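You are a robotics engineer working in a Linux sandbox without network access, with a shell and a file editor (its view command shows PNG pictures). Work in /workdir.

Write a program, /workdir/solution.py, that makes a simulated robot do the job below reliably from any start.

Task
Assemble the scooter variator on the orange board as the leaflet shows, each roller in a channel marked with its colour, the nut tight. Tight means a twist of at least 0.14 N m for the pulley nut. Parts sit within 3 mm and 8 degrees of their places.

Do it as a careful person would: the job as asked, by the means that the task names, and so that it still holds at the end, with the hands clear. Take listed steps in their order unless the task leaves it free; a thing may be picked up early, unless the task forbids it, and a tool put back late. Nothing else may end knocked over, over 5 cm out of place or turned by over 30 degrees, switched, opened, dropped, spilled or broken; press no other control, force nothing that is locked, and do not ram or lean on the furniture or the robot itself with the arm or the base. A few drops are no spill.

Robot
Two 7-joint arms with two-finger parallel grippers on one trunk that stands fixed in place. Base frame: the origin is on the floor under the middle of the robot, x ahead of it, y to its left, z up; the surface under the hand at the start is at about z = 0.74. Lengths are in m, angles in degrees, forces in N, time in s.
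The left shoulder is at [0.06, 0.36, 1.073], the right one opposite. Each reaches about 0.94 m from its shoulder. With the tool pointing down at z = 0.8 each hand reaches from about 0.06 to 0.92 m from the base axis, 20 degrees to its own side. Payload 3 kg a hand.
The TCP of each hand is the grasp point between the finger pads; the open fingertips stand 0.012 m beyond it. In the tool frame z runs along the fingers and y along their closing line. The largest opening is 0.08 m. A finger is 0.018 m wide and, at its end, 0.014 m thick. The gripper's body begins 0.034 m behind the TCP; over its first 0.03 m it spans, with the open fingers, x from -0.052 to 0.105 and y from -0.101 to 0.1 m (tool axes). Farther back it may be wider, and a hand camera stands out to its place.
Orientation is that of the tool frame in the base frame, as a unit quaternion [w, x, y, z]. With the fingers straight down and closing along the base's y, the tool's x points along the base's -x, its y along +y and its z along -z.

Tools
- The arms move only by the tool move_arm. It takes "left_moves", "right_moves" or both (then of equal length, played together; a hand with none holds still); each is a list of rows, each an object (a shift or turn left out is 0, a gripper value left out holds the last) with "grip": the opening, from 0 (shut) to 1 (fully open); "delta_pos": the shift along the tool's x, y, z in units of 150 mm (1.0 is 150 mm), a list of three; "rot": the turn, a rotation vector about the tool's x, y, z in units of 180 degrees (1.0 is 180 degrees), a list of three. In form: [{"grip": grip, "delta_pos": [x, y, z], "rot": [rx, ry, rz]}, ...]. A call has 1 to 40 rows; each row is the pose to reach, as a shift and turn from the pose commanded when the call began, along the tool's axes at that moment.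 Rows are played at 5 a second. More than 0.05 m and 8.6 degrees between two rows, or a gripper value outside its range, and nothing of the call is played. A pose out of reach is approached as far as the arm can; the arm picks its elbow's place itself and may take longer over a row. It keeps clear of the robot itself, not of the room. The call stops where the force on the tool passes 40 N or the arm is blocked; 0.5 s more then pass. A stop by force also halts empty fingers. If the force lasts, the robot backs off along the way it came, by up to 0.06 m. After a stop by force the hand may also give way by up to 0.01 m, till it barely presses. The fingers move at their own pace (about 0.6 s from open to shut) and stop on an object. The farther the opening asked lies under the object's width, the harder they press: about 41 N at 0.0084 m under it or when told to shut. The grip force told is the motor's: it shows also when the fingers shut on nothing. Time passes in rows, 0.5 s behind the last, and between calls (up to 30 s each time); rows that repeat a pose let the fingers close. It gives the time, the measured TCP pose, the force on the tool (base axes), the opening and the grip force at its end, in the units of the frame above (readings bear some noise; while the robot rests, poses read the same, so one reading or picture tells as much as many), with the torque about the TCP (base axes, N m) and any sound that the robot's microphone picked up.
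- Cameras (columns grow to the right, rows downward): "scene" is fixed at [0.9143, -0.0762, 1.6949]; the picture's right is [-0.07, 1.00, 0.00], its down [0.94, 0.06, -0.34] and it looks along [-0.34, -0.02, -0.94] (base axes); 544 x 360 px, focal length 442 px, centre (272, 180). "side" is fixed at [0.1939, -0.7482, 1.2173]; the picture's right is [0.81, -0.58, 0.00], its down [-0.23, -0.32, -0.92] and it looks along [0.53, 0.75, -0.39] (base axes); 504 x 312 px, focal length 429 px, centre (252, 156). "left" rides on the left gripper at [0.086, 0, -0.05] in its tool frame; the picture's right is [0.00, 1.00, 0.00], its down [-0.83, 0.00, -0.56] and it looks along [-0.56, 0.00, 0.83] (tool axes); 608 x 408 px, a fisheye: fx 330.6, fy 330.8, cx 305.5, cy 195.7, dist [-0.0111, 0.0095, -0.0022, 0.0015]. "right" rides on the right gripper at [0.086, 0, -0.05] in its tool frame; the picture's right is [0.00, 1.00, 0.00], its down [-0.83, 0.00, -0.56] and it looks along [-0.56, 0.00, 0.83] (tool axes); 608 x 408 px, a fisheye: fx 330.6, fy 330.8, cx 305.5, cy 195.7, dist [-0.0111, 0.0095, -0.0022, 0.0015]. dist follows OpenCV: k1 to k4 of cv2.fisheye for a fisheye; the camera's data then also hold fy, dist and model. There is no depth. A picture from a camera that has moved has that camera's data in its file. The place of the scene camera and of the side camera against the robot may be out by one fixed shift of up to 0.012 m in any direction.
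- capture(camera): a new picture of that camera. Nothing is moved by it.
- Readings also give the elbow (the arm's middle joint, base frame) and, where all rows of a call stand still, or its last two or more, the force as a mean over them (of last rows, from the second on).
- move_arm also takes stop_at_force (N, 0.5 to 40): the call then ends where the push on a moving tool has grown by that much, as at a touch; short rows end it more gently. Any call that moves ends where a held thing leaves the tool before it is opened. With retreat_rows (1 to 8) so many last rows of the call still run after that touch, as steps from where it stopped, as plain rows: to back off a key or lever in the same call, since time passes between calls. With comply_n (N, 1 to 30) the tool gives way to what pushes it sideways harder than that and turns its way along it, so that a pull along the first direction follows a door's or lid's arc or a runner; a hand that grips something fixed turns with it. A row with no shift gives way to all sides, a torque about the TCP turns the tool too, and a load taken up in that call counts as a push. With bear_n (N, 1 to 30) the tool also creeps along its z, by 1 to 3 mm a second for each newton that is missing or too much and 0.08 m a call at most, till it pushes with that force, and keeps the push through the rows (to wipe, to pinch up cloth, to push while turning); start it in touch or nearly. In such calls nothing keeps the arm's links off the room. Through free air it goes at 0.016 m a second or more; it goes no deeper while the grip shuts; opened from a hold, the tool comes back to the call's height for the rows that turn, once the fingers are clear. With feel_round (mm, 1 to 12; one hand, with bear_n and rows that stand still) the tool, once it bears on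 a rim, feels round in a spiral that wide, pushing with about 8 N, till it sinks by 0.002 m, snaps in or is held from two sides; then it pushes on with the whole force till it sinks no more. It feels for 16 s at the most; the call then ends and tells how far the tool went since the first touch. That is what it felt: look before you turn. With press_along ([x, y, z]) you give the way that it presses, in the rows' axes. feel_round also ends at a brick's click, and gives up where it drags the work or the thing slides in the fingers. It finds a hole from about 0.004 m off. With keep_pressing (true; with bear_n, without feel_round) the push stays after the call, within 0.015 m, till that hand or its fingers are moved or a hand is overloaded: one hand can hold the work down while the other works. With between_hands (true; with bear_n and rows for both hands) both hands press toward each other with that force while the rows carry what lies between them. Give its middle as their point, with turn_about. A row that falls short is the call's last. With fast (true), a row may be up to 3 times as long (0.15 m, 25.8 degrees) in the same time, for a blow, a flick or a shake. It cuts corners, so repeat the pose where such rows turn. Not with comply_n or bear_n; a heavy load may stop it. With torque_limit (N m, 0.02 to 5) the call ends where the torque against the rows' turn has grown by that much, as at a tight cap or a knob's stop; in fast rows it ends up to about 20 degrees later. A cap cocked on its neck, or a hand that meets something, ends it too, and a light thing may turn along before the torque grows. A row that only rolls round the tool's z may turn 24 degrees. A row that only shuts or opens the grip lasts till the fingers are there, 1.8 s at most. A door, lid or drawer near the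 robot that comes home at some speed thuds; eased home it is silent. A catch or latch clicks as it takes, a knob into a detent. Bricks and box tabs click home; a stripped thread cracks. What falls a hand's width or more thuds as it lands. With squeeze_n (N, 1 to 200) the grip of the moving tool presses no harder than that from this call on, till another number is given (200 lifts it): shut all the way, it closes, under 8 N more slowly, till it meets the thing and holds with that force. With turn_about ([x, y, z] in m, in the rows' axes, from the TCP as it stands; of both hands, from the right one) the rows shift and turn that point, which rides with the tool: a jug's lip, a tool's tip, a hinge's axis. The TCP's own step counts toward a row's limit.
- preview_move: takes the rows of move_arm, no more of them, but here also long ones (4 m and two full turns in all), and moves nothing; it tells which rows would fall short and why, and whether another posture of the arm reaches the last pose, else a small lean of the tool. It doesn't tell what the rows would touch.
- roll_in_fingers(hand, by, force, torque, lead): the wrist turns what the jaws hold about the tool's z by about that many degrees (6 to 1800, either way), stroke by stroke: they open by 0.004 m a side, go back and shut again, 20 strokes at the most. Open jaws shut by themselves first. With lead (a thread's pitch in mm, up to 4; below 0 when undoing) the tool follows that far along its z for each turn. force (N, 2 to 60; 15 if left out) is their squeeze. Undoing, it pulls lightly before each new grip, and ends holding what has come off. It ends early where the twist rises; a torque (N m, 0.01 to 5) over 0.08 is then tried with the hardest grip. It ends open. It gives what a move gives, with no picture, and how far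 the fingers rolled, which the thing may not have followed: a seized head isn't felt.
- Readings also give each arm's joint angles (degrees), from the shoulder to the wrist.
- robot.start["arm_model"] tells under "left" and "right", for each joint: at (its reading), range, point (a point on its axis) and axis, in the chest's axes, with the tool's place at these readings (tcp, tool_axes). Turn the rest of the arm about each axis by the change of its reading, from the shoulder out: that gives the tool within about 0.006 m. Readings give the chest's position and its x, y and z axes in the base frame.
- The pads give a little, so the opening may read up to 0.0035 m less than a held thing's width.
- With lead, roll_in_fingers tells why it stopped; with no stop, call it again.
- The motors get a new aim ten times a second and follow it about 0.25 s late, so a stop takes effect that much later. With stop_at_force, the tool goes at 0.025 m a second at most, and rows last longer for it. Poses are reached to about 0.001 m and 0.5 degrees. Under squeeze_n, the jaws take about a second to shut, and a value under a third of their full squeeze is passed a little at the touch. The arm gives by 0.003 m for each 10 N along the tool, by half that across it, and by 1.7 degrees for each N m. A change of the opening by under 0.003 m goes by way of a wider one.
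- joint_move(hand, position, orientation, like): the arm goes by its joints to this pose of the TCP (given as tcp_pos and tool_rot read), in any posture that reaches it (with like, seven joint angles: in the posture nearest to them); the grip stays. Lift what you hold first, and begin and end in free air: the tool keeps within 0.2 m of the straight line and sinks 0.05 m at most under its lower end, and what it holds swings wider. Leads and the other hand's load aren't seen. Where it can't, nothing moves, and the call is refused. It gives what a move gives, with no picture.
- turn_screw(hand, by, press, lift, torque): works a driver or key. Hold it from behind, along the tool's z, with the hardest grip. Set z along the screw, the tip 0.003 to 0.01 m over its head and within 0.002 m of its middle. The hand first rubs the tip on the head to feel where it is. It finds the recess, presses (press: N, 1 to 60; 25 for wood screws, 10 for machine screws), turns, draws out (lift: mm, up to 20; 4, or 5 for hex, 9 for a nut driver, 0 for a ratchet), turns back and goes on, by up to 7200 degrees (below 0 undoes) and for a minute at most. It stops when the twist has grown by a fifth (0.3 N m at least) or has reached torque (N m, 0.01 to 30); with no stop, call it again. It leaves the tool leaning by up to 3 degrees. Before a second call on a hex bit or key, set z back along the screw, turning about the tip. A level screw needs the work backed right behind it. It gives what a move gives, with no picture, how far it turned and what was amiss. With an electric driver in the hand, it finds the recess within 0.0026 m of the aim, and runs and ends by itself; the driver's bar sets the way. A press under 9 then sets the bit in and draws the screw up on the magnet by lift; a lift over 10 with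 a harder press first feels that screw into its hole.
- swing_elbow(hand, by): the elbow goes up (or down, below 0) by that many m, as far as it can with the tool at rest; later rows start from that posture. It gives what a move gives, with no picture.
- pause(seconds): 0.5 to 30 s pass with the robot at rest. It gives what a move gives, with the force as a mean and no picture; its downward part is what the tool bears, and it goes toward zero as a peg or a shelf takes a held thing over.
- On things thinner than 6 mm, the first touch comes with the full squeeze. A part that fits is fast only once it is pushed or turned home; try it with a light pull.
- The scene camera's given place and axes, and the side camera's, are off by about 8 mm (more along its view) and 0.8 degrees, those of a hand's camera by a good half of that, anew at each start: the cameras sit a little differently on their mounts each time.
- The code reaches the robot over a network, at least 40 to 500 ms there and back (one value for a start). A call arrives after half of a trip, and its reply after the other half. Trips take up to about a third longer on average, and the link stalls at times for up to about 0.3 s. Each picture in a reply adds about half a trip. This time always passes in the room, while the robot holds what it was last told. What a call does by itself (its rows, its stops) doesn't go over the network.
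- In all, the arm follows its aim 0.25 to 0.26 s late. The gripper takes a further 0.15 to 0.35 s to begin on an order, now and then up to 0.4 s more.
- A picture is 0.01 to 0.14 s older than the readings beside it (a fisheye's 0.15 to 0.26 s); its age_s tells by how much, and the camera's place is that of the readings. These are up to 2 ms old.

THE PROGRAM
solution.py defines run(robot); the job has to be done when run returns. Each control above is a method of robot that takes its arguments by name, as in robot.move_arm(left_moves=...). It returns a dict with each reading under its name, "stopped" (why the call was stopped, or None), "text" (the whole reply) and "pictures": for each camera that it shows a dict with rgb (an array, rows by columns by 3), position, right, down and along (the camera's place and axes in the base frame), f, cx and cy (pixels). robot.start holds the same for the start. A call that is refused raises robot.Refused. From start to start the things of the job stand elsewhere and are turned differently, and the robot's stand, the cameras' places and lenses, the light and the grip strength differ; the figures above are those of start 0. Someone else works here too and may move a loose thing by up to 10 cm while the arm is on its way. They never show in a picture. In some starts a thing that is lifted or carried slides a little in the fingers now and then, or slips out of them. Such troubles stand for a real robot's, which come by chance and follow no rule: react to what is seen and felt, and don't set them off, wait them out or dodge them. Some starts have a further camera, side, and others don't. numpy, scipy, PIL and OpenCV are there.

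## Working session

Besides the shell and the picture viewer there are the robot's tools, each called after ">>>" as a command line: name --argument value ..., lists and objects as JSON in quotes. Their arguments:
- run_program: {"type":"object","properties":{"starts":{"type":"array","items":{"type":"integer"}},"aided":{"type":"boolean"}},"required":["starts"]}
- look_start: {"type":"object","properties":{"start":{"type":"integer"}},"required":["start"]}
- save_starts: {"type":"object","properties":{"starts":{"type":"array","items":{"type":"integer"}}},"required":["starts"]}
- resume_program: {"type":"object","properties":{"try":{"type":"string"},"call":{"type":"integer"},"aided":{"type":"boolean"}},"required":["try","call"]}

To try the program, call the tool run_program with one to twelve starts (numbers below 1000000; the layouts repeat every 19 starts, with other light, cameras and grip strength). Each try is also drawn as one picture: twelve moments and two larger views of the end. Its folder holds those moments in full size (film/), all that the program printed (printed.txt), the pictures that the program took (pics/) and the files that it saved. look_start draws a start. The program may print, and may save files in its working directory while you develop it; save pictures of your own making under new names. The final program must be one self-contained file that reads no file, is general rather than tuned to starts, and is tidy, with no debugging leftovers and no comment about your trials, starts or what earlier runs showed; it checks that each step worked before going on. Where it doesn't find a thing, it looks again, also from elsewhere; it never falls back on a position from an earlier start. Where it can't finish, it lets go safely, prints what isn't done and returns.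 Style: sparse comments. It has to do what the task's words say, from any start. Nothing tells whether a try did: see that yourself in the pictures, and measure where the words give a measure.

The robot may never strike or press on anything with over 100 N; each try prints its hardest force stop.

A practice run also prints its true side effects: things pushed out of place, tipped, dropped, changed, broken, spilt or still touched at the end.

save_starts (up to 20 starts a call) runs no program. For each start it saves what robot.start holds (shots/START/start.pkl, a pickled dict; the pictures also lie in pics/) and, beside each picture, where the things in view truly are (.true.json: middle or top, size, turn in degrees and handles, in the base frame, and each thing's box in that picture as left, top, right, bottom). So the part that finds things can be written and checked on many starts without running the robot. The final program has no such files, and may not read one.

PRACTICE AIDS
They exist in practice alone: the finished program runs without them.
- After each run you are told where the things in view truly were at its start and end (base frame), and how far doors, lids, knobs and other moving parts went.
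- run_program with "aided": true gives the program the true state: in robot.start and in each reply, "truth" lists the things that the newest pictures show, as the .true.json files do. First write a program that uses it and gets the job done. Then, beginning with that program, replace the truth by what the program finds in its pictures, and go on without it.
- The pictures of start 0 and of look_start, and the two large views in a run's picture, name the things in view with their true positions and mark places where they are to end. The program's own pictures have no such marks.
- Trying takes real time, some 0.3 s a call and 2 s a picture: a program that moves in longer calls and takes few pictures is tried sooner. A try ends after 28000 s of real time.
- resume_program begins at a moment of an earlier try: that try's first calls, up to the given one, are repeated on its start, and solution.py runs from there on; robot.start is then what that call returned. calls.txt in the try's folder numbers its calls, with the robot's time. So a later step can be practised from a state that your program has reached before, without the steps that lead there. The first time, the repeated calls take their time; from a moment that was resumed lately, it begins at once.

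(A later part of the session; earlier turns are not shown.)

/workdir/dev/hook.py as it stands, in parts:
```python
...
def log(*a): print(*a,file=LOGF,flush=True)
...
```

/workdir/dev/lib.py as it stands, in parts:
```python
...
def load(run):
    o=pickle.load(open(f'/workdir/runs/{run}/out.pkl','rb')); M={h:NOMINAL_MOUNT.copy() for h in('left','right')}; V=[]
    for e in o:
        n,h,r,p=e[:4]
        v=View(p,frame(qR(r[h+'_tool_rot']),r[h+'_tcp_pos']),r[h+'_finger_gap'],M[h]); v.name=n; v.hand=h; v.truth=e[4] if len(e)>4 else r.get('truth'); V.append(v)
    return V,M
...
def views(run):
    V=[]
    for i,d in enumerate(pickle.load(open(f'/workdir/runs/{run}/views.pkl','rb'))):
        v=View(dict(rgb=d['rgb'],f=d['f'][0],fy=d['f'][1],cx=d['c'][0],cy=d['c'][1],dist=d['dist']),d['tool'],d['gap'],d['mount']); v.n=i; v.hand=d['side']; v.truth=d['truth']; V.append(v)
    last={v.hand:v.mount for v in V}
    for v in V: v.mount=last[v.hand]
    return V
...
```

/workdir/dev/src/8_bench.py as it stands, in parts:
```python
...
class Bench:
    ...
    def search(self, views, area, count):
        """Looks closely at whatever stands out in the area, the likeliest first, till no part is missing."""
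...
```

>>> run_program --starts '[96,97,98,99,101,103,104,106]' --aided true

```text
start 96: the program ran to its end; ended at 2209 s after 922 calls; force stops 0; side effects: none; picture: runs/025_start96/film.png
truly, at the start (base frame, m): variator pulley middle [0.731, -0.062, 0.804], turned 47.0 degrees; yellow roller middle [0.611, 0.189, 0.763], turned -178.0 degrees; blue roller middle [0.681, 0.191, 0.763], turned -178.0 degrees; yellow roller middle [0.613, 0.131, 0.763], turned -178.0 degrees; blue roller middle [0.683, 0.133, 0.763], turned -178.0 degrees; yellow roller middle [0.616, 0.073, 0.763], turned -178.0 degrees; blue roller middle [0.685, 0.075, 0.763], turned -178.0 degrees; slide guide middle [0.51, 0.16, 0.747], turned 63.0 degrees; slide guide middle [0.66, 0.283, 0.747], turned 51.0 degrees; slide guide middle [0.649, 0.069, 0.759], turned 162.0 degrees; drive sleeve middle [0.588, -0.069, 0.774], turned -97.0 degrees; ramp plate middle [0.741, -0.227, 0.767], turned -88.0 degrees; thick washer middle [0.611, -0.247, 0.762], turned -88.0 degrees; pulley nut middle [0.543, -0.386, 0.745], turned -103.0 degrees; orange t-shirt middle [0.808, 0.347, 0.784]; orange job board middle [0.69, -0.054, 0.753], turned -88.0 degrees
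truly, at the end (base frame, m): variator pulley middle [0.731, -0.062, 0.804], turned 47.0 degrees; yellow roller middle [0.701, -0.055, 0.814], turned -12.0 degrees; blue roller middle [0.722, -0.032, 0.814], turned -73.0 degrees; yellow roller middle [0.74, -0.091, 0.814], turned -73.0 degrees; blue roller middle [0.71, -0.085, 0.814], turned 45.0 degrees; yellow roller middle [0.752, -0.04, 0.813], turned 48.0 degrees; blue roller middle [0.764, -0.07, 0.818], turned 77.0 degrees; slide guide middle [0.51, 0.16, 0.747], turned 63.0 degrees; slide guide middle [0.66, 0.283, 0.747], turned 51.0 degrees; slide guide middle [0.649, 0.069, 0.759], turned 162.0 degrees; drive sleeve middle [0.588, -0.069, 0.774], turned -97.0 degrees; ramp plate middle [0.741, -0.227, 0.767], turned -88.0 degrees; thick washer middle [0.612, -0.246, 0.762], turned -88.0 degrees; pulley nut middle [0.543, -0.386, 0.745], turned -103.0 degrees; spark plug carton middle [0.565, -0.58, 0.751], turned -90.0 degrees; brake pad carton middle [0.635, -0.58, 0.751], turned -90.0 degrees
the blue roller slipped out of the fingers; trying again
the blue roller had to be nudged; trying again
the blue roller had to be nudged; trying again
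the blue roller had to be nudged; trying again
the blue roller had to be nudged; trying again
the blue roller had to be nudged; trying again
the blue roller had to be nudged; trying again
the blue roller had to be nudged; trying again
the blue roller had to be nudged; trying again
the blue roller had to be nudged; trying again
not finished (DEV CAP); not fitted: {'blue roller': 1, 'drive sleeve': 1, 'slide guide': 3, 'ramp plate': 1, 'washer': 1, 'nut': 1}

start 97: the program ran to its end; ended at 1774 s after 713 calls; force stops 0; side effects: none; picture: runs/025_start97/film.png
truly, at the start (base frame, m): variator pulley middle [0.648, 0.056, 0.804], turned 137.0 degrees; yellow roller middle [0.56, 0.29, 0.763], turned -180.0 degrees; blue roller middle [0.63, 0.29, 0.763], turned -180.0 degrees; yellow roller middle [0.56, 0.232, 0.763], turned -180.0 degrees; blue roller middle [0.63, 0.232, 0.763], turned -180.0 degrees; yellow roller middle [0.56, 0.174, 0.763], turned -180.0 degrees; blue roller middle [0.63, 0.174, 0.763], turned -180.0 degrees; slide guide middle [0.532, 0.134, 0.759], turned 9.0 degrees; slide guide middle [0.538, 0.353, 0.747], turned 89.0 degrees; slide guide middle [0.673, 0.174, 0.759], turned -56.0 degrees; drive sleeve middle [0.453, 0.178, 0.762], turned 116.0 degrees; ramp plate middle [0.675, -0.13, 0.767], turned -90.0 degrees; thick washer middle [0.545, -0.145, 0.762], turned -90.0 degrees; pulley nut middle [0.592, -0.127, 0.757], turned -88.0 degrees; orange t-shirt middle [0.758, 0.448, 0.784]; orange job board middle [0.63, 0.045, 0.753], turned -90.0 degrees
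truly, at the end (base frame, m): variator pulley middle [0.648, 0.056, 0.804], turned 137.0 degrees; yellow roller middle [0.624, 0.078, 0.817], turned 32.0 degrees; blue roller middle [0.63, 0.29, 0.763], turned -180.0 degrees; yellow roller middle [0.561, 0.263, 0.763], turned -4.0 degrees; blue roller middle [0.63, 0.232, 0.763], turned -180.0 degrees; yellow roller middle [0.641, 0.026, 0.814], turned 77.0 degrees; blue roller middle [0.63, 0.174, 0.763], turned -180.0 degrees; slide guide middle [0.532, 0.134, 0.759], turned 9.0 degrees; slide guide middle [0.538, 0.353, 0.747], turned 89.0 degrees; slide guide middle [0.673, 0.174, 0.759], turned -56.0 degrees; drive sleeve middle [0.453, 0.178, 0.762], turned 116.0 degrees; ramp plate middle [0.676, -0.13, 0.767], turned -90.0 degrees; thick washer middle [0.545, -0.145, 0.762], turned -90.0 degrees; pulley nut middle [0.592, -0.127, 0.757], turned -88.0 degrees; spark plug carton middle [0.515, -0.48, 0.751], turned -90.0 degrees; green flat box left side middle [0.459, -0.589, 0.741], turned to 0.0 degrees (shut 90.0, open 0.0)
truly, parts that move: green flat box left side turns from 90 (shut) to 0 (open) degrees: 0 at the start, 0 to 0 on the way, 0 at the end
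the fingers met something beside the yellow roller; trying again
the yellow roller slipped out of the fingers; trying again
the yellow roller had to be nudged; trying again
the yellow roller had to be nudged; trying again
the yellow roller had to be nudged; trying again
the yellow roller had to be nudged; trying again
the yellow roller had to be nudged; trying again
the yellow roller had to be nudged; trying again
the yellow roller had to be nudged; trying again
the yellow roller had to be nudged; trying again
not finished (DEV CAP); not fitted: {'yellow roller': 2, 'blue roller': 3, 'drive sleeve': 1, 'slide guide': 3, 'ramp plate': 1, 'washer': 1, 'nut': 1}

start 98: the program ran to its end; ended at 1749 s after 826 calls; force stops 0; side effects: none; picture: runs/025_start98/film.png
truly, at the start (base frame, m): variator pulley middle [0.534, -0.104, 0.804], turned -18.0 degrees; yellow roller middle [0.56, 0.14, 0.763], turned -180.0 degrees; blue roller middle [0.63, 0.14, 0.763], turned -180.0 degrees; yellow roller middle [0.56, 0.082, 0.763], turned -180.0 degrees; blue roller middle [0.63, 0.082, 0.763], turned -180.0 degrees; yellow roller middle [0.56, 0.024, 0.763], turned -180.0 degrees; blue roller middle [0.63, 0.024, 0.763], turned -180.0 degrees; slide guide middle [0.472, 0.054, 0.747], turned 18.0 degrees; slide guide middle [0.486, 0.138, 0.747], turned 85.0 degrees; slide guide middle [0.753, -0.189, 0.759], turned -144.0 degrees; drive sleeve middle [0.675, -0.355, 0.774], turned 142.0 degrees; ramp plate middle [0.709, -0.085, 0.758], turned 76.0 degrees; thick washer middle [0.545, -0.295, 0.762], turned -90.0 degrees; pulley nut middle [0.542, -0.455, 0.745], turned 123.0 degrees; orange t-shirt middle [0.758, 0.298, 0.784]; orange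 job board middle [0.63, -0.105, 0.753], turned -90.0 degrees
truly, at the end (base frame, m): variator pulley middle [0.534, -0.104, 0.804], turned -18.0 degrees; yellow roller middle [0.528, -0.074, 0.813], turned 101.0 degrees; blue roller middle [0.63, 0.14, 0.763], turned -180.0 degrees; yellow roller middle [0.634, 0.588, 0.751], turned 87.0 degrees; blue roller middle [0.63, 0.082, 0.763], turned -180.0 degrees; yellow roller middle [0.511, -0.124, 0.813], turned 42.0 degrees; blue roller middle [0.63, 0.024, 0.763], turned -180.0 degrees; slide guide middle [0.472, 0.054, 0.747], turned 18.0 degrees; slide guide middle [0.486, 0.138, 0.747], turned 85.0 degrees; slide guide middle [0.753, -0.189, 0.759], turned -144.0 degrees; drive sleeve middle [0.675, -0.355, 0.774], turned 142.0 degrees; ramp plate middle [0.709, -0.085, 0.758], turned 76.0 degrees; thick washer middle [0.545, -0.295, 0.762], turned -90.0 degrees; pulley nut middle [0.542, -0.455, 0.745], turned 123.0 degrees; folded orange t-shirt middle [0.433, 0.641, 0.769], turned -89.0 degrees; folded orange t-shirt middle [0.45, 0.646, 0.749], turned -91.0 degrees
the yellow roller slipped out of the fingers; trying again
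the yellow roller had to be nudged; trying again
the yellow roller slipped out of the fingers; trying again
the yellow roller isn't where it was; trying again
the left arm was stopped: stopped in row 2 (left hand): the force on the tool changed by as much as was asked; the commanded pose now lies on the row's line, as far along as the tool got; trying again
the left arm was stopped: stopped in row 2 (left hand): the force on the tool changed by as much as was asked; the commanded pose now lies on the row's line, as far along as the tool got; trying again
the left arm was stopped: out of reach; trying again
the left arm was stopped: stopped in row 1 (left hand): the force on the tool changed by as much as was asked; the commanded pose now lies on the row's line, as far along as the tool got; trying again
the left arm was stopped: stopped in row 2 (left hand): the force on the tool changed by as much as was asked; the commanded pose now lies on the row's line, as far along as the tool got; trying again
the left arm was stopped: out of reach; trying again
not finished (DEV CAP); not fitted: {'yellow roller': 1, 'blue roller': 3, 'drive sleeve': 1, 'slide guide': 3, 'ramp plate': 1, 'washer': 1, 'nut': 1}

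start 99: the program ran to its end; ended at 1795 s after 778 calls; force stops 0; side effects: none; picture: runs/025_start99/film.png
truly, at the start (base frame, m): variator pulley middle [0.743, 0.001, 0.804], turned 115.0 degrees; yellow roller middle [0.61, 0.29, 0.763], turned -180.0 degrees; blue roller middle [0.68, 0.29, 0.763], turned -180.0 degrees; yellow roller middle [0.61, 0.232, 0.763], turned -180.0 degrees; blue roller middle [0.68, 0.232, 0.763], turned -180.0 degrees; yellow roller middle [0.61, 0.174, 0.763], turned -180.0 degrees; blue roller middle [0.68, 0.174, 0.763], turned -180.0 degrees; slide guide middle [0.525, 0.087, 0.747], turned -130.0 degrees; slide guide middle [0.624, 0.104, 0.759], turned -149.0 degrees; slide guide middle [0.536, 0.317, 0.747], turned -89.0 degrees; drive sleeve middle [0.505, -0.18, 0.762], turned -157.0 degrees; ramp plate middle [0.732, -0.232, 0.758], turned 128.0 degrees; thick washer middle [0.595, -0.145, 0.762], turned -90.0 degrees; pulley nut middle [0.487, -0.09, 0.745], turned -107.0 degrees; orange job board middle [0.68, 0.045, 0.753], turned -90.0 degrees; spark plug carton middle [0.565, -0.48, 0.751], turned -90.0 degrees
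truly, at the end (base frame, m): variator pulley middle [0.743, 0.001, 0.804], turned 115.0 degrees; yellow roller middle [0.61, 0.29, 0.763], turned -180.0 degrees; blue roller middle [0.68, 0.29, 0.763], turned -180.0 degrees; yellow roller middle [0.731, 0.029, 0.817], turned 106.0 degrees; blue roller middle [0.68, 0.232, 0.763], turned -180.0 degrees; yellow roller middle [0.61, 0.174, 0.763], turned -180.0 degrees; blue roller middle [0.68, 0.174, 0.763], turned -180.0 degrees; slide guide middle [0.525, 0.087, 0.747], turned -130.0 degrees; slide guide middle [0.624, 0.104, 0.759], turned -149.0 degrees; slide guide middle [0.536, 0.317, 0.747], turned -89.0 degrees; drive sleeve middle [0.505, -0.18, 0.762], turned -157.0 degrees; ramp plate middle [0.732, -0.232, 0.758], turned 128.0 degrees; thick washer middle [0.595, -0.145, 0.762], turned -90.0 degrees; pulley nut middle [0.487, -0.09, 0.745], turned -107.0 degrees; spark plug carton middle [0.565, -0.48, 0.751], turned -90.0 degrees; green flat box left front ear middle [0.401, -0.589, 0.741], turned to -0.0 degrees (shut 90.0, open 0.0)
truly, parts that move: green flat box left front ear turns from 90 (shut) to 0 (open) degrees: -0 at the start, -0 to -0 on the way, -0 at the end; green flat box left side turns from 90 (shut) to 0 (open) degrees: 0 at the start, 0 to 0 on the way, 0 at the end
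the yellow roller slipped out of the fingers; trying again
the yellow roller had to be nudged; trying again
the yellow roller had to be nudged; trying again
the yellow roller had to be nudged; trying again
the yellow roller had to be nudged; trying again
the yellow roller had to be nudged; trying again
the yellow roller had to be nudged; trying again
the yellow roller had to be nudged; trying again
the yellow roller had to be nudged; trying again
the yellow roller had to be nudged; trying again
not finished (DEV CAP); not fitted: {'yellow roller': 3, 'blue roller': 3, 'drive sleeve': 1, 'slide guide': 3, 'ramp plate': 1, 'washer': 1, 'nut': 1}

start 101: the program ran to its end; ended at 1813 s after 819 calls; force stops 0; side effects: none; picture: runs/025_start101/film.png
truly, at the start (base frame, m): variator pulley middle [0.741, -0.086, 0.804], turned -141.0 degrees; yellow roller middle [0.617, 0.199, 0.763], turned 179.0 degrees; blue roller middle [0.687, 0.198, 0.763], turned 179.0 degrees; yellow roller middle [0.617, 0.141, 0.763], turned 179.0 degrees; blue roller middle [0.687, 0.14, 0.763], turned 179.0 degrees; yellow roller middle [0.616, 0.083, 0.763], turned 179.0 degrees; blue roller middle [0.686, 0.082, 0.763], turned 179.0 degrees; slide guide middle [0.59, -0.007, 0.759], turned 90.0 degrees; slide guide middle [0.805, 0.233, 0.759], turned 65.0 degrees; slide guide middle [0.559, 0.034, 0.759], turned -109.0 degrees; drive sleeve middle [0.614, -0.381, 0.762], turned -86.0 degrees; ramp plate middle [0.736, -0.309, 0.758], turned -70.0 degrees; thick washer middle [0.597, -0.236, 0.762], turned -91.0 degrees; pulley nut middle [0.467, -0.265, 0.745], turned 88.0 degrees; brake pad carton middle [0.635, -0.58, 0.751], turned -90.0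 degrees; spark plug carton middle [0.565, -0.58, 0.751], turned -90.0 degrees
truly, at the end (base frame, m): variator pulley middle [0.741, -0.086, 0.804], turned -141.0 degrees; yellow roller middle [0.769, -0.096, 0.813], turned -21.0 degrees; blue roller middle [0.712, -0.074, 0.813], turned 159.0 degrees; yellow roller middle [0.718, -0.105, 0.813], turned 39.0 degrees; blue roller middle [0.746, -0.115, 0.813], turned -81.0 degrees; yellow roller middle [0.736, -0.056, 0.813], turned 99.0 degrees; blue roller middle [0.765, -0.066, 0.813], turned 39.0 degrees; slide guide middle [0.708, -0.045, 0.831], turned 129.0 degrees; slide guide middle [0.785, -0.015, 0.759], turned 121.0 degrees; slide guide middle [0.722, -0.134, 0.831], turned -110.0 degrees; drive sleeve middle [0.741, -0.085, 0.803], turned -92.0 degrees; ramp plate middle [0.736, -0.309, 0.758], turned -70.0 degrees; thick washer middle [0.597, -0.236, 0.762], turned -91.0 degrees; pulley nut middle [0.467, -0.265, 0.745], turned 88.0 degrees; spark plug carton middle [0.565, -0.58, 0.751], turned -90.0 degrees; folded orange t-shirt middle [0.483, 0.691, 0.769], turned -89.0 degrees
the yellow roller slipped out of the fingers; trying again
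the drive sleeve slipped out of the fingers; trying again
the slide guide slipped out of the fingers; trying again
the slide guide lies where there is no room to grip it; trying again
the slide guide lies where there is no room to grip it; trying again
the slide guide lies where there is no room to grip it; trying again
the slide guide lies where there is no room to grip it; trying again
the slide guide lies where there is no room to grip it; trying again
the slide guide lies where there is no room to grip it; trying again
the slide guide lies where there is no room to grip it; trying again
not finished (DEV CAP); not fitted: {'slide guide': 1, 'ramp plate': 1, 'washer': 1, 'nut': 1}

start 103: the program ran to its end; ended at 3039 s after 1180 calls; force stops 0; side effects: none; picture: runs/025_start103/film.png
truly, at the start (base frame, m): variator pulley middle [0.738, 0.084, 0.804], turned -79.0 degrees; yellow roller middle [0.61, 0.34, 0.763], turned 180.0 degrees; blue roller middle [0.68, 0.34, 0.763], turned 180.0 degrees; yellow roller middle [0.61, 0.282, 0.763], turned 180.0 degrees; blue roller middle [0.68, 0.282, 0.763], turned 180.0 degrees; yellow roller middle [0.61, 0.224, 0.763], turned 180.0 degrees; blue roller middle [0.68, 0.224, 0.763], turned 180.0 degrees; slide guide middle [0.784, 0.291, 0.759], turned -94.0 degrees; slide guide middle [0.831, 0.391, 0.747], turned -19.0 degrees; slide guide middle [0.548, 0.032, 0.759], turned -134.0 degrees; drive sleeve middle [0.517, -0.129, 0.762], turned 58.0 degrees; ramp plate middle [0.725, -0.08, 0.767], turned -90.0 degrees; thick washer middle [0.595, -0.095, 0.762], turned -90.0 degrees; pulley nut middle [0.573, 0.077, 0.757], turned 150.0 degrees; orange job board middle [0.68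, 0.095, 0.753], turned -90.0 degrees; spark plug carton middle [0.565, -0.43, 0.751], turned -90.0 degrees
truly, at the end (base frame, m): variator pulley middle [0.738, 0.084, 0.804], turned -79.0 degrees; yellow roller middle [0.744, 0.053, 0.813], turned 101.0 degrees; blue roller middle [0.767, 0.074, 0.814], turned 161.0 degrees; yellow roller middle [0.761, 0.104, 0.813], turned 41.0 degrees; blue roller middle [0.732, 0.114, 0.813], turned 101.0 degrees; yellow roller middle [0.708, 0.094, 0.814], turned 161.0 degrees; blue roller middle [0.436, 0.666, 0.752], turned 106.0 degrees; slide guide middle [0.784, 0.291, 0.759], turned -94.0 degrees; slide guide middle [0.831, 0.391, 0.747], turned -19.0 degrees; slide guide middle [0.548, 0.032, 0.759], turned -134.0 degrees; drive sleeve middle [0.517, -0.129, 0.762], turned 58.0 degrees; ramp plate middle [0.725, -0.08, 0.767], turned -90.0 degrees; thick washer middle [0.595, -0.095, 0.762], turned -90.0 degrees; pulley nut middle [0.573, 0.077, 0.757], turned 150.0 degrees; green flat box left front ear middle [0.401, -0.539, 0.741], turned to -0.0 degrees (shut 90.0, open 0.0); green flat box left side middle [0.508, -0.539, 0.741], turned to 0.0 degrees (shut 90.0, open 0.0)
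truly, parts that move: green flat box left front ear turns from 90 (shut) to 0 (open) degrees: -0 at the start, -0 to -0 on the way, -0 at the end; green flat box left side turns from 90 (shut) to 0 (open) degrees: 0 at the start, 0 to 0 on the way, 0 at the end; green flat box inner wall turns from 90 (shut) to 0 (open) degrees: 0 at the start, 0 to 0 on the way, 0 at the end; green flat box wall top turns from 90 (shut) to 0 (open) degrees: -0 at the start, -0 to -0 on the way, -0 at the end; green flat box left back ear turns from 90 (shut) to 0 (open) degrees: 0 at the start, 0 to 0 on the way, 0 at the end; green flat box left lid wing turns from 90 (shut) to 0 (open) degrees: 0 at the start, 0 to 0 on the way, 0 at the end
the blue roller slipped out of the fingers; trying again
not finished (DEV CAP); not fitted: {'blue roller': 1, 'drive sleeve': 1, 'slide guide': 3, 'ramp plate': 1, 'washer': 1, 'nut': 1}

start 104: the program ran to its end; ended at 1912 s after 664 calls; force stops 0; side effects: none; picture: runs/025_start104/film.png
truly, at the start (base frame, m): variator pulley middle [0.553, 0.027, 0.802], turned -177.0 degrees; yellow roller middle [0.611, 0.24, 0.763], turned -180.0 degrees; blue roller middle [0.681, 0.24, 0.763], turned -180.0 degrees; yellow roller middle [0.611, 0.182, 0.763], turned -180.0 degrees; blue roller middle [0.681, 0.182, 0.763], turned -180.0 degrees; yellow roller middle [0.611, 0.124, 0.763], turned -180.0 degrees; blue roller middle [0.681, 0.124, 0.763], turned -180.0 degrees; slide guide middle [0.729, 0.191, 0.759], turned -8.0 degrees; slide guide middle [0.789, 0.238, 0.759], turned 36.0 degrees; slide guide middle [0.555, 0.269, 0.759], turned 36.0 degrees; drive sleeve middle [0.513, -0.28, 0.752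], turned 88.0 degrees; ramp plate middle [0.739, -0.087, 0.758], turned -148.0 degrees; thick washer middle [0.595, -0.195, 0.762], turned -90.0 degrees; pulley nut middle [0.665, -0.351, 0.745], turned -41.0 degrees; orange job board middle [0.68, -0.005, 0.753], turned -90.0 degrees; orange t-shirt middle [0.808, 0.397, 0.784]
truly, at the end (base frame, m): variator pulley middle [0.553, 0.026, 0.802], turned -177.0 degrees; yellow roller middle [0.57, 0.0, 0.812], turned 108.0 degrees; blue roller middle [0.68, 0.24, 0.763], turned -180.0 degrees; yellow roller middle [0.566, 0.054, 0.812], turned -109.0 degrees; blue roller middle [0.68, 0.182, 0.763], turned -180.0 degrees; yellow roller middle [0.52, 0.026, 0.815], turned 33.0 degrees; blue roller middle [0.681, 0.124, 0.763], turned -180.0 degrees; slide guide middle [0.729, 0.191, 0.759], turned -8.0 degrees; slide guide middle [0.789, 0.238, 0.759], turned 36.0 degrees; slide guide middle [0.555, 0.269, 0.759], turned 36.0 degrees; drive sleeve middle [0.513, -0.28, 0.752], turned 88.0 degrees; ramp plate middle [0.739, -0.087, 0.758], turned -148.0 degrees; thick washer middle [0.595, -0.195, 0.762], turned -90.0 degrees; pulley nut middle [0.665, -0.351, 0.745], turned -41.0 degrees; spark plug carton middle [0.565, -0.53, 0.751], turned -90.0 degrees; green flat box left front ear middle [0.401, -0.639, 0.741], turned to -0.0 degrees (shut 90.0, open 0.0)
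truly, parts that move: green flat box left front ear turns from 90 (shut) to 0 (open) degrees: -0 at the start, -0 to -0 on the way, -0 at the end
the yellow roller isn't where it was; trying again
the yellow roller slipped out of the fingers; trying again
the yellow roller had to be nudged; trying again
the yellow roller had to be nudged; trying again
the yellow roller had to be nudged; trying again
the yellow roller had to be nudged; trying again
the yellow roller had to be nudged; trying again
the yellow roller had to be nudged; trying again
the yellow roller had to be nudged; trying again
the yellow roller had to be nudged; trying again
not finished (DEV CAP); not fitted: {'yellow roller': 1, 'blue roller': 3, 'drive sleeve': 1, 'slide guide': 3, 'ramp plate': 1, 'washer': 1, 'nut': 1}

start 106: the program ran to its end; ended at 2020 s after 962 calls; force stops 0; side effects: none; picture: runs/025_start106/film.png
truly, at the start (base frame, m): variator pulley middle [0.731, 0.095, 0.804], turned -89.0 degrees; yellow roller middle [0.658, 0.339, 0.763], turned -179.0 degrees; blue roller middle [0.728, 0.34, 0.763], turned -179.0 degrees; yellow roller middle [0.659, 0.281, 0.763], turned -179.0 degrees; blue roller middle [0.729, 0.282, 0.763], turned -179.0 degrees; yellow roller middle [0.66, 0.223, 0.763], turned -179.0 degrees; blue roller middle [0.73, 0.224, 0.763], turned -179.0 degrees; slide guide middle [0.676, 0.184, 0.759], turned 146.0 degrees; slide guide middle [0.814, 0.198, 0.759], turned -170.0 degrees; slide guide middle [0.787, -0.083, 0.759], turned 164.0 degrees; drive sleeve middle [0.595, 0.244, 0.774], turned -18.0 degrees; ramp plate middle [0.684, -0.206, 0.757], turned 98.0 degrees; thick washer middle [0.648, -0.096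, 0.762], turned -89.0 degrees; pulley nut middle [0.618, 0.127, 0.757], turned -108.0 degrees; orange job board middle [0.731, 0.095, 0.753], turned -89.0 degrees
truly, at the end (base frame, m): variator pulley middle [0.731, 0.095, 0.804], turned -89.0 degrees; yellow roller middle [0.758, 0.111, 0.814], turned 31.0 degrees; blue roller middle [0.758, 0.08, 0.814], turned -31.0 degrees; yellow roller middle [0.731, 0.063, 0.813], turned 91.0 degrees; blue roller middle [0.73, 0.125, 0.814], turned 90.0 degrees; yellow roller middle [0.704, 0.11, 0.814], turned -29.0 degrees; blue roller middle [0.705, 0.079, 0.814], turned 31.0 degrees; slide guide middle [0.68, 0.094, 0.831], turned -179.0 degrees; slide guide middle [0.758, 0.051, 0.831], turned -59.0 degrees; slide guide middle [0.756, 0.14, 0.831], turned 61.0 degrees; drive sleeve middle [0.731, 0.095, 0.803], turned 26.0 degrees; ramp plate middle [0.731, 0.095, 0.832], turned 31.0 degrees; thick washer middle [0.731, 0.095, 0.84], turned -9.0 degrees; pulley nut middle [0.731, 0.095, 0.847], turned -148.0 degrees; green flat box left front ear middle [0.451, -0.539, 0.741], turned to -0.0 degrees (shut 90.0, open 0.0); green flat box left side middle [0.559, -0.539, 0.741], turned to 0.0 degrees (shut 90.0, open 0.0)
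truly, parts that move: green flat box left front ear turns from 90 (shut) to 0 (open) degrees: -0 at the start, -0 to -0 on the way, -0 at the end; green flat box left side turns from 90 (shut) to 0 (open) degrees: 0 at the start, 0 to 0 on the way, 0 at the end
the yellow roller slipped out of the fingers; trying again
the slide guide isn't where it was; trying again
the slide guide slipped out of the fingers; trying again
the slide guide slipped out of the fingers; trying again
the variator is assembled and the nut is tight
```

```bash
cd /workdir; for s in 96 97 99 104; do echo == $s; grep -E "FORCED DROP|NUDGE" runs/025_start$s/log.txt | cut -c1-200 | head -7; done; grep -A12 NUDGE runs/025_start99/log.txt | head -30 | cut -c1-200;  for s in 98 101 103; do echo == $s; grep -E "FORCED DROP|AFTER|TROUBLE|STAGE|END|SURVEY|NUDGE" runs/025_start$s/log.txt | cut -c1-200 | head -16; done
```

```text
== 96
FORCED DROP blue roller [  4.    7.9 125.7]
NUDGE #361 t=752 cpu=251 blue roller [29.6 16.7 68.4] <blue roller [ 0.  -0.4 -1.5] tilt 90>
NUDGE #431 t=921 cpu=357 blue roller [29.1 16.9 67.1] <blue roller [ 0.2 -0.6 -0.3] tilt 90>
NUDGE #499 t=1092 cpu=496 blue roller [35.7 20.2 71.3] <blue roller [-0.3 -0.6 -1.5] tilt 44>
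NUDGE #568 t=1267 cpu=608 blue roller [25.2 14.6 67.4] <blue roller [-0.4 -0.5 -1.8] tilt 90>
NUDGE #638 t=1453 cpu=741 blue roller [29.4 16.8 68. ] <blue roller [-0.1 -0.4 -2.3] tilt 90>
NUDGE #707 t=1632 cpu=897 blue roller [38.7 21.1 70.7] <blue roller [ 0.2 -0.6 -1.1] tilt 43>
== 97
FORCED DROP yellow roller [ 0.8 33.6 87.5]
NUDGE #275 t=606 cpu=253 yellow roller [-1.  30.9 65.5] <yellow roller [ 0.2 -0.1  0.7] tilt 40>
NUDGE #337 t=753 cpu=372 yellow roller [-1.3 30.3 66.1] <yellow roller [0.  0.  0.1] tilt 40>
NUDGE #412 t=927 cpu=508 yellow roller [-1.4 30.3 66.1] <yellow roller [-0.3 -0.2  0.4] tilt 38>
NUDGE #470 t=1086 cpu=647 yellow roller [-1.2 30.7 65.5] <yellow roller [-0.2 -0.7 -0.2] tilt 40>
NUDGE #531 t=1242 cpu=776 yellow roller [-0.8 30.4 65.3] <yellow roller [-0.4 -0.7 -0.2] tilt 39>
NUDGE #595 t=1429 cpu=908 yellow roller [-0.7 30.4 65.7] <yellow roller [-0.5 -0.7  0.5] tilt 38>
== 99
FORCED DROP yellow roller [ -0.6  50.9 125.3]
NUDGE #206 t=431 cpu=264 yellow roller [ 1.4 33.5 66.9] <yellow roller [-0.3 -0.2 -1.6] tilt 46>
NUDGE #279 t=634 cpu=362 yellow roller [ 0.7 32.3 66.3] <yellow roller [ 0.1 -0.  -2.2] tilt 40>
NUDGE #343 t=783 cpu=464 yellow roller [ 0.6 32.7 66.4] <yellow roller [ 0.3 -0.2 -1.3] tilt 38>
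NUDGE #416 t=938 cpu=604 yellow roller [ 0.4 32.3 66.5] <yellow roller [ 0.1  0.3 -1.2] tilt 39>
NUDGE #483 t=1094 cpu=715 yellow roller [ 1.  32.6 66.1] <yellow roller [ 0.2  0.8 -1.3] tilt 39>
NUDGE #546 t=1235 cpu=842 yellow roller [ 0.6 33.2 66.6] <yellow roller [ 0.5  0.7 -1.5] tilt 39>
== 104
FORCED DROP yellow roller [  7.8  32.2 118.5]
NUDGE #288 t=698 cpu=258 yellow roller [ 1.7 31.3 66.2] <yellow roller [-0.3 -0.8 -0.2] tilt 135>
NUDGE #337 t=846 cpu=372 yellow roller [ 0.7 30.8 66. ] <yellow roller [-0.  -0.2  0.3] tilt 142>
NUDGE #387 t=1000 cpu=518 yellow roller [ 0.5 30.7 65.8] <yellow roller [-0.1 -0.   0.6] tilt 142>
NUDGE #443 t=1182 cpu=645 yellow roller [ 1.7 32.4 65.5] <yellow roller [-0.5  0.4  0.6] tilt 138>
NUDGE #491 t=1326 cpu=787 yellow roller [ 1.3 32.2 66.2] <yellow roller [-0.5 -0.3  0. ] tilt 142>
NUDGE #547 t=1488 cpu=925 yellow roller [ 0.8 32.5 66.1] <yellow roller [-0.2  0.2  0.5] tilt 142>
NUDGE #206 t=431 cpu=264 yellow roller [ 1.4 33.5 66.9] <yellow roller [-0.3 -0.2 -1.6] tilt 46>
  align 0 err [-0.4  0.1  0.9]
  #209 move_arm stopped=stopped in row 5 (left hand): the force on the tool changed  F=[0.3, -0.7, 0.3] gap=0.0001 at [0.732, 0.0326, 0.8437]
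  #210 move_arm stopped=None F=[1.7, 0.5, 3.6] gap=0.0001 at [0.7152, 0.0211, 0.8499]
TROUBLE #210 t=472 cpu=265 the yellow roller had to be nudged [730.3  32.2 819.6]
LOOK_AROUND #211 t=474 cpu=265 [730.3  32.2 819.6]
FIND_PULLEY_AGAIN #211 t=474 cpu=265
  refit_pulley v62 q=0.69 n=568 d=[-0.1  0.2  0.2] r[-0.   0.1  0.2]
INSPECT #214 t=476 cpu=265
  is_seated roller v63,64,65 q=0.34 n=107 local=[-26.1 -15.5  61.3] d=1.1 <variator pulley [ 17.1  24.6 -10.4] tilt 0>
  is_seated roller v63,64,65 q=0.23 n=126 local=[ 27.1 -15.2  60.8] d=0.8 <variator pulley [-31.    1.8  -9.7] tilt 0>
  is_seated roller v63,64,65 q=0.25 n=149 local=[-0.1 32.3 61.8] d=1.0 <yellow roller [0.8 0.3 2.2] tilt 40>
  recognise [806.3  34.2] v68  -> slide guide q=0.48 <variator pulley [-78.8 -37.9  55.6] tilt 0>
--
NUDGE #279 t=634 cpu=362 yellow roller [ 0.7 32.3 66.3] <yellow roller [ 0.1 -0.  -2.2] tilt 40>
  align 1 err [-0.6  0.3 -0.5]
  #283 move_arm stopped=stopped in row 5 (left hand): the force on the tool changed  F=[-0.5, 0.2, 0.4] gap=0.0001 at [0.7327, 0.0336, 0.8432]
  #284 move_arm stopped=None F=[0.4, -1.0, 2.5] gap=0.0001 at [0.7199, 0.0189, 0.8492]
TROUBLE #284 t=675 cpu=363 the yellow roller had to be nudged [729.9  31.  819.2]
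LOOK_AROUND #285 t=676 cpu=363 [729.9  31.  819.2]
FIND_PULLEY_AGAIN #285 t=676 cpu=363
  refit_pulley v82 q=0.70 n=569 d=[-0.  -0.2 -0. ] r[-0.1  0.   0. ]
INSPECT #288 t=679 cpu=363
  is_seated roller v83,84,85 q=0.36 n=108 local=[-26.4 -15.6  61.5] d=0.7 <variator pulley [ 17.3  24.9 -10.6] tilt 0>
  is_seated roller v83,84,85 q=0.22 n=128 local=[ 27.2 -15.1  61. ] d=0.7 <variator pulley [-31.    1.8  -9.9] tilt 0>
  is_seated roller v83,84,85 q=0.21 n=150 local=[ 0.1 30.6 61.6] d=0.7 <yellow roller [-0.1  1.8  3.5] tilt 38>
  recognise [805.9  35. ] v88  -> nut q=0.52 <variator pulley [-77.7 -46.5  54. ] tilt 0>
--
NUDGE #343 t=783 cpu=464 yellow roller [ 0.6 32.7 66.4] <yellow roller [ 0.3 -0.2 -1.3] tilt 38>
  align 5 err [-0.3 -0.2  0. ]
== 98
SURVEY #0 t=0 cpu=1
FORCED DROP yellow roller [-44.1 -20.3 126.3]
TROUBLE #172 t=322 cpu=119 the yellow roller slipped out of the fingers [529.6 -55.2 895.5]
  AFTER missing {} [('yellow roller', [-26.0, -15.0, 61.0], 90), ('yellow roller', [-41.0, -22.0, 73.0], 52), ('yellow roller', [-129.0, -16.0, 11.0], 90)]
NUDGE #235 t=460 cpu=253 yellow roller [-41.4 -21.6  72.9] <yellow roller [-0.9  0.2  0.2] tilt 52>
TROUBLE #240 t=500 cpu=254 the yellow roller had to be nudged [526.9 -57.2 824.8]
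  AFTER missing {} [('yellow roller', [-27.0, -15.0, 61.0], 90), ('yellow roller', [-45.0, -25.0, 73.0], 142), ('yellow roller', [-130.0, -16.0, 11.0], 90)]
STAGE #329 t=711 cpu=300 yellow roller
TROUBLE #330 t=714 cpu=301 the yellow roller slipped out of the fingers [498.6  11.6 853.4]
  AFTER missing {'yellow roller': 1} [('yellow roller', [-27.0, -15.0, 61.0], 90), ('yellow roller', [-688.0, -122.0, 1.0], 90), ('yellow roller', [-130.0, -16.0, 11.0], 90)]
STAGE #384 t=816 cpu=314 yellow roller
SURVEY #415 t=883 cpu=315
TROUBLE #638 t=1398 cpu=434 the yellow roller isn't where it was [ 514.9 -592.8  756.5]
  AFTER missing {'yellow roller': 1} [('yellow roller', [-26.0, -15.0, 61.0], 90), ('yellow roller', [-688.0, -125.0, -1.0], 90), ('yellow roller', [27.0, -16.0, 61.0], 90)]
SURVEY #672 t=1463 cpu=453
TROUBLE #745 t=1616 cpu=510 the left arm was stopped: stopped in row 2 (left hand): the force on the tool changed by as much as was asked; the commanded pose now lies on the row's line, as far along a
== 101
SURVEY #0 t=0 cpu=1
FORCED DROP yellow roller [-27.6 -14.7  86.5]
TROUBLE #187 t=362 cpu=125 the yellow roller slipped out of the fingers [769.2 -97.8 857.3]
  AFTER missing {} [('yellow roller', [-27.0, -15.0, 61.0], 90), ('yellow roller', [-0.0, 31.0, 61.0], 90), ('yellow roller', [26.0, -15.0, 60.0], 90)]
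STAGE #216 t=410 cpu=132 blue roller
STAGE #236 t=457 cpu=137 blue roller
FORCED DROP drive sleeve [-23.9  43.9 130.2]
TROUBLE #341 t=638 cpu=155 the drive sleeve slipped out of the fingers [ 722.1 -131.5  905.9]
  AFTER missing {} [('drive sleeve', [15.0, 45.0, 75.0], 96)]
STAGE #433 t=825 cpu=251 drive sleeve
STAGE #531 t=1004 cpu=263 slide guide
FORCED DROP slide guide [  5.4 -42.5 107.5]
TROUBLE #553 t=1058 cpu=265 the slide guide slipped out of the fingers [768.9 -54.3 868.3]
  AFTER missing {} [('slide guide', [52.0, 0.0, 78.0], 0), ('slide guide', [27.0, -79.0, 6.0], 90), ('slide guide', [-26.0, 45.0, 78.0], 0)]
NUDGE #585 t=1126 cpu=338 slide guide [ 26.9 -78.3   7.6] <slide guide [ 0.2  0.1 -1.2] tilt 90>
TROUBLE #585 t=1126 cpu=341 the slide guide lies where there is no room to grip it [784.8 -15.1 760.2]
== 103
SURVEY #0 t=0 cpu=1
FORCED DROP blue roller [ 27.  -75.2  96.1]
TROUBLE #262 t=568 cpu=131 the blue roller slipped out of the fingers [689.4 152.  865.5]
  AFTER missing {'blue roller': 1} [('blue roller', [-26.0, 15.0, 62.0], 90), ('blue roller', [0.0, -30.0, 61.0], 90), ('blue roller', [187.0, -628.0, -0.0], 90)]
SURVEY #304 t=666 cpu=168
SURVEY #571 t=1366 cpu=335
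SURVEY #828 t=2070 cpu=532
END #1180 t=3039 cpu=737
```

```bash
cd /workdir; cat > dev/z5.py <<'E'
import glob,re,pickle,numpy as np,os
np.set_printoptions(precision=0,suppress=True)
tot=0;carries=0
for f in sorted(glob.glob('runs/0*/log.txt')):
    L=open(f).read().split('\n'); run=f.split('/')[1]
    carries+=sum(l.startswith('  took') for l in L); tot+=1
    try: D=pickle.load(open(f'runs/{run}/views.pkl','rb')); P=[d['pulley'] for d in D if d.get('pulley') is not None][-1][:3,3]*1000
    except Exception: P=None
    for i,l in enumerate(L):
        if l.startswith('TROUBLE') and 'slipped' in l and not L[i-1].startswith('FORCED'):
            m=re.search(r'the (.*) slipped.*\[(.*)\]',l); p=np.array(m.group(2).split(),float)
            k=m.group(1); nxt=next((x for x in L[i:] if x.startswith('  ADD '+k) and 'REJ' not in x),None)
            q=np.array(re.search(r'\[(.*?)\]',nxt).group(1).split(),float) if nxt else None
            j=max(n for n in range(i) if L[n].startswith('  took')); phase=[x.split()[0] for x in L[j:i] if x.split() and x.split()[0] in('PUT','STAGE','check_load','align')]
            print(run,k,'r',None if P is None else round(np.hypot(*(p-P)[:2])),'z',p[2],phase[-1:],'->',q,None if q is None else round(np.hypot(*(p-q)[:2])), None if q is None or P is None else round(np.hypot(*(q-P)[:2])))
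print(tot,carries)
E
python3 dev/z5.py; grep -n -B3 -A3 "arm was stopped" runs/025_start98/log.txt | cut -c1-260 | head -40; grep -n "ADD" runs/025_start98/log.txt | tail -8
```

```text
017_start9 yellow roller r 133 z 816.8 ['PUT'] -> [611. 125. 761.] 26 112
019_start17 blue roller r 297 z 806.4 ['PUT'] -> [630. 140. 764.] 2 298
019_start17 slide guide r 22 z 881.7 ['PUT'] -> [445. -78. 804.] 21 27
019_start7 drive sleeve r 150 z 815.9 ['align'] -> [845. 237. 769.] 106 248
021_start39 blue roller r 183 z 824.2 ['PUT'] -> [695. 160. 764.] 44 225
021_start39 drive sleeve r 62 z 900.2 ['PUT'] -> [752. -88. 813.] 87 33
021_start40 blue roller r 47 z 888.4 ['PUT'] -> None None None
021_start46 blue roller r 93 z 864.9 ['PUT'] -> [747. 168. 764.] 33 85
022_start62 blue roller r 382 z 800.2 ['align'] -> [730. 138. 763.] 1 382
022_start64 slide guide r 206 z 802.0 ['STAGE'] -> [551.  62. 760.] 53 154
022_start64 washer r 146 z 821.6 ['PUT'] -> [ 599. -132.  759.] 49 195
024_start79 blue roller r 126 z 822.7 ['PUT'] -> [640. -37. 764.] 60 125
024_start85 blue roller r 26 z 891.3 ['PUT'] -> [585.  30. 817.] 3 29
024_start87 yellow roller r 199 z 799.0 ['STAGE'] -> [392.  70. 752.] 141 339
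024_start87 slide guide r 108 z 788.5 ['align'] -> [676. 181. 759.] 6 102
024_start87 ramp plate r 159 z 820.2 ['PUT'] -> [ 698. -101.  764.] 39 198
024_start87 washer r 4 z 883.4 ['align'] -> None None None
025_start98 yellow roller r 121 z 853.4 ['STAGE'] -> [ 515. -593.  756.] 605 489
76 626
561-  refit v201 q=0.45 n=42 d=[-0. -0. -0.] r[ 0. -0. -0.]
562-  hover yellow roller left at [633.5 588.4 751.6] cost 1.6 width 18.0 open 32.0 lean 1 twist 110 <yellow roller [ 0.5 -0.4 -0.6] tilt 90>
563-  #745 move_arm stopped=stopped in row 2 (left hand): the force on the tool changed  F=[-0.2, -0.7, 4.9] gap=0.032 at [0.6318, 0.5895, 0.7885]
564:TROUBLE #745 t=1616 cpu=510 the left arm was stopped: stopped in row 2 (left hand): the force on the tool changed by as much as was asked; the commanded pose now lies on the row's line, as far along as the tool got [631.8 589.5 788.5]
565-LOOK_AROUND #746 t=1617 cpu=510 [631.8 589.5 788.5]
566-SEARCHED #755 t=1630 cpu=511 missing {}
567-  AFTER missing {} [('yellow roller', [-26.0, -15.0, 61.0], 90), ('yellow roller', [-688.0, -125.0, -1.0], 90), ('yellow roller', [27.0, -16.0, 61.0], 90)]
--
570-  refit v206 q=0.57 n=38 d=[ 0. -0. -0.] r[-0.  0. -0.]
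571-  hover yellow roller left at [633.4 588.4 751.2] cost 1.6 width 18.0 open 32.0 lean 2 twist -69 <yellow roller [ 0.6 -0.4 -0.2] tilt 90>
572-  #763 move_arm stopped=stopped in row 2 (left hand): the force on the tool changed  F=[-1.5, 0.6, 6.1] gap=0.0321 at [0.6321, 0.5875, 0.789]
573:TROUBLE #763 t=1644 cpu=512 the left arm was stopped: stopped in row 2 (left hand): the force on the tool changed by as much as was asked; the commanded pose now lies on the row's line, as far along as the tool got [632.1 587.5 789. ]
574-LOOK_AROUND #764 t=1645 cpu=512 [632.1 587.5 789. ]
575-SEARCHED #773 t=1657 cpu=513 missing {}
576-  AFTER missing {} [('yellow roller', [-26.0, -15.0, 61.0], 90), ('yellow roller', [-688.0, -125.0, -1.0], 90), ('yellow roller', [27.0, -16.0, 61.0], 90)]
--
578-  refit v210,211 q=0.69 n=113 d=[0.  0.5 0.1] r[-0.3  0.9  0. ]
579-  refit v211 q=0.51 n=32 d=[ 0. -0. -0.] r[-0.  0.  0.]
580-  hover yellow roller left at [633.5 588.4 751.7] cost 4.0 width 18.0 open 32.0 lean 30 twist -69 <yellow roller [ 0.5 -0.4 -0.7] tilt 90>
581:TROUBLE #780 t=1669 cpu=514 the left arm was stopped: out of reach None
582-    time: 1669.2 | left_tcp_pos: [0.6363, 0.5968, 0.7924] | left_tool_rot: [0.181, 0.697, 0.677, -0.15] | left_contact_force: [-0.9, -4.9, 23.7] | left_moment: [1.8, 0.06, 0.2] | left_finger_gap: 0.0321 | left_grasp_force: 0.0 | left_joint angles: [-55.7, 
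583-CHOOSE #781 t=1670 cpu=514 yellow roller left at [633.5 588.4 751.7] cost 5.4 width 18.0 open 32.0 lean 30 twist 111
584-  refit v212,213 q=0.62 n=117 d=[-0.3  0.1 -0.2] r[ 2.2 -1.7  0. ]
585-  refit v213 q=0.54 n=36 d=[ 0.  0. -0.] r[-0. -0.  0.]
586-  hover yellow roller left at [633.2 588.1 751.8] cost 4.0 width 18.0 open 32.0 lean 30 twist 110 <yellow roller [ 0.8 -0.1 -0.8] tilt 90>
587-  #789 move_arm stopped=stopped in row 1 (left hand): the force on the tool changed  F=[-2.0, 0.9, 4.7] gap=0.0325 at [0.6356, 0.597, 0.7905]
588:TROUBLE #789 t=1686 cpu=514 the left arm was stopped: stopped in row 1 (left hand): the force on the tool changed by as much as was asked; the commanded pose now lies on the row's line, as far along as the tool got [635.6 597.  790.5]
589-LOOK_AROUND #790 t=1687 cpu=514 [635.6 597.  790.5]
590-SEARCHED #799 t=1700 cpu=515 missing {}
591-  AFTER missing {} [('yellow roller', [-26.0, -15.0, 61.0], 90), ('yellow roller', [-688.0, -125.0, -1.0], 90), ('yellow roller', [27.0, -16.0, 61.0], 90)]
--
594-  refit v218 q=0.60 n=41 d=[ 0. -0.  0.] r[-0.  0.  0.]
595-  hover yellow roller left at [633.5 588.4 751.3] cost 5.1 width 18.0 open 32.0 lean 30 twist -69 <yellow roller [ 0.5 -0.4 -0.3] tilt 90>
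596-  #807 move_arm stopped=stopped in row 2 (left hand): the force on the tool changed  F=[-2.4, -0.3, 6.1] gap=0.032 at [0.6346, 0.5788, 0.7907]
597:TROUBLE #807 t=1716 cpu=516 the left arm was stopped: stopped in row 2 (left hand): the force on the tool changed by as much as was asked; the commanded pose now lies on the row's line, as far along as the tool got [634.6 578.8 790.7]
598-LOOK_AROUND #808 t=1717 cpu=516 [634.6 578.8 790.7]
599-SEARCHED #817 t=1730 cpu=517 missing {}
600-  AFTER missing {} [('yellow roller', [-26.0, -15.0, 61.0], 90), ('yellow roller', [-688.0, -125.0, -1.0], 90), ('yellow roller', [27.0, -16.0, 61.0], 90)]
--
602-  refit v222,223 q=0.63 n=123 d=[-0.1 -0.   0.3] r[-0.6  0.5  0. ]
98:  ADD blue roller [631.2  81.7 764.1] r[  1.9 121.2 131.2] 
100:  ADD slide guide [487.9 138.3 747.1] r[133.7 119.7   0.1] 
102:  ADD yellow roller [561.8 139.6 764.1] r[  1.5 127.4 125.9] 
104:  ADD blue roller [630.6 140.  762.8] r[   1.9 -124.3 -128.5] 
196:  ADD yellow roller [526.9 -57.2 824.8] r[   7.   -76.6 -152.4] 
274:  ADD yellow roller [524.7 -54.  824.8] r[37.6  3.2  9.3] 
462:  ADD yellow roller [ 514.9 -592.8  756.5] r[  0.1  87.1 157.4] 
557:  ADD yellow roller [633.4 588.3 751.5] r[69.4 66.2 68. ] 
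```

```bash
cd /workdir; ls runs/025_start103/film | head -20; python3 -c "
import cv2,glob,numpy as np
a=cv2.imread('runs/025_start103/pics/000_scene.png'); b=cv2.imread('runs/025_start98/pics/000_scene.png')
fs=sorted(glob.glob('runs/025_start103/film/*'))[-1]; c=cv2.imread(fs); fs=sorted(glob.glob('runs/025_start98/film/*'))[-1]; d=cv2.imread(fs)
ims=[cv2.resize(x,(640,424)) for x in (a,b,c,d)]
cv2.imwrite('pics/a.png',np.vstack([np.hstack(ims[:2]),np.hstack(ims[2:])]))"
```

```text
00_0s.png
01_53s.png
02_118s.png
03_272s.png
04_417s.png
05_640s.png
06_991s.png
07_1233s.png
08_1539s.png
09_2025s.png
10_2497s.png
11_3039s.png
```

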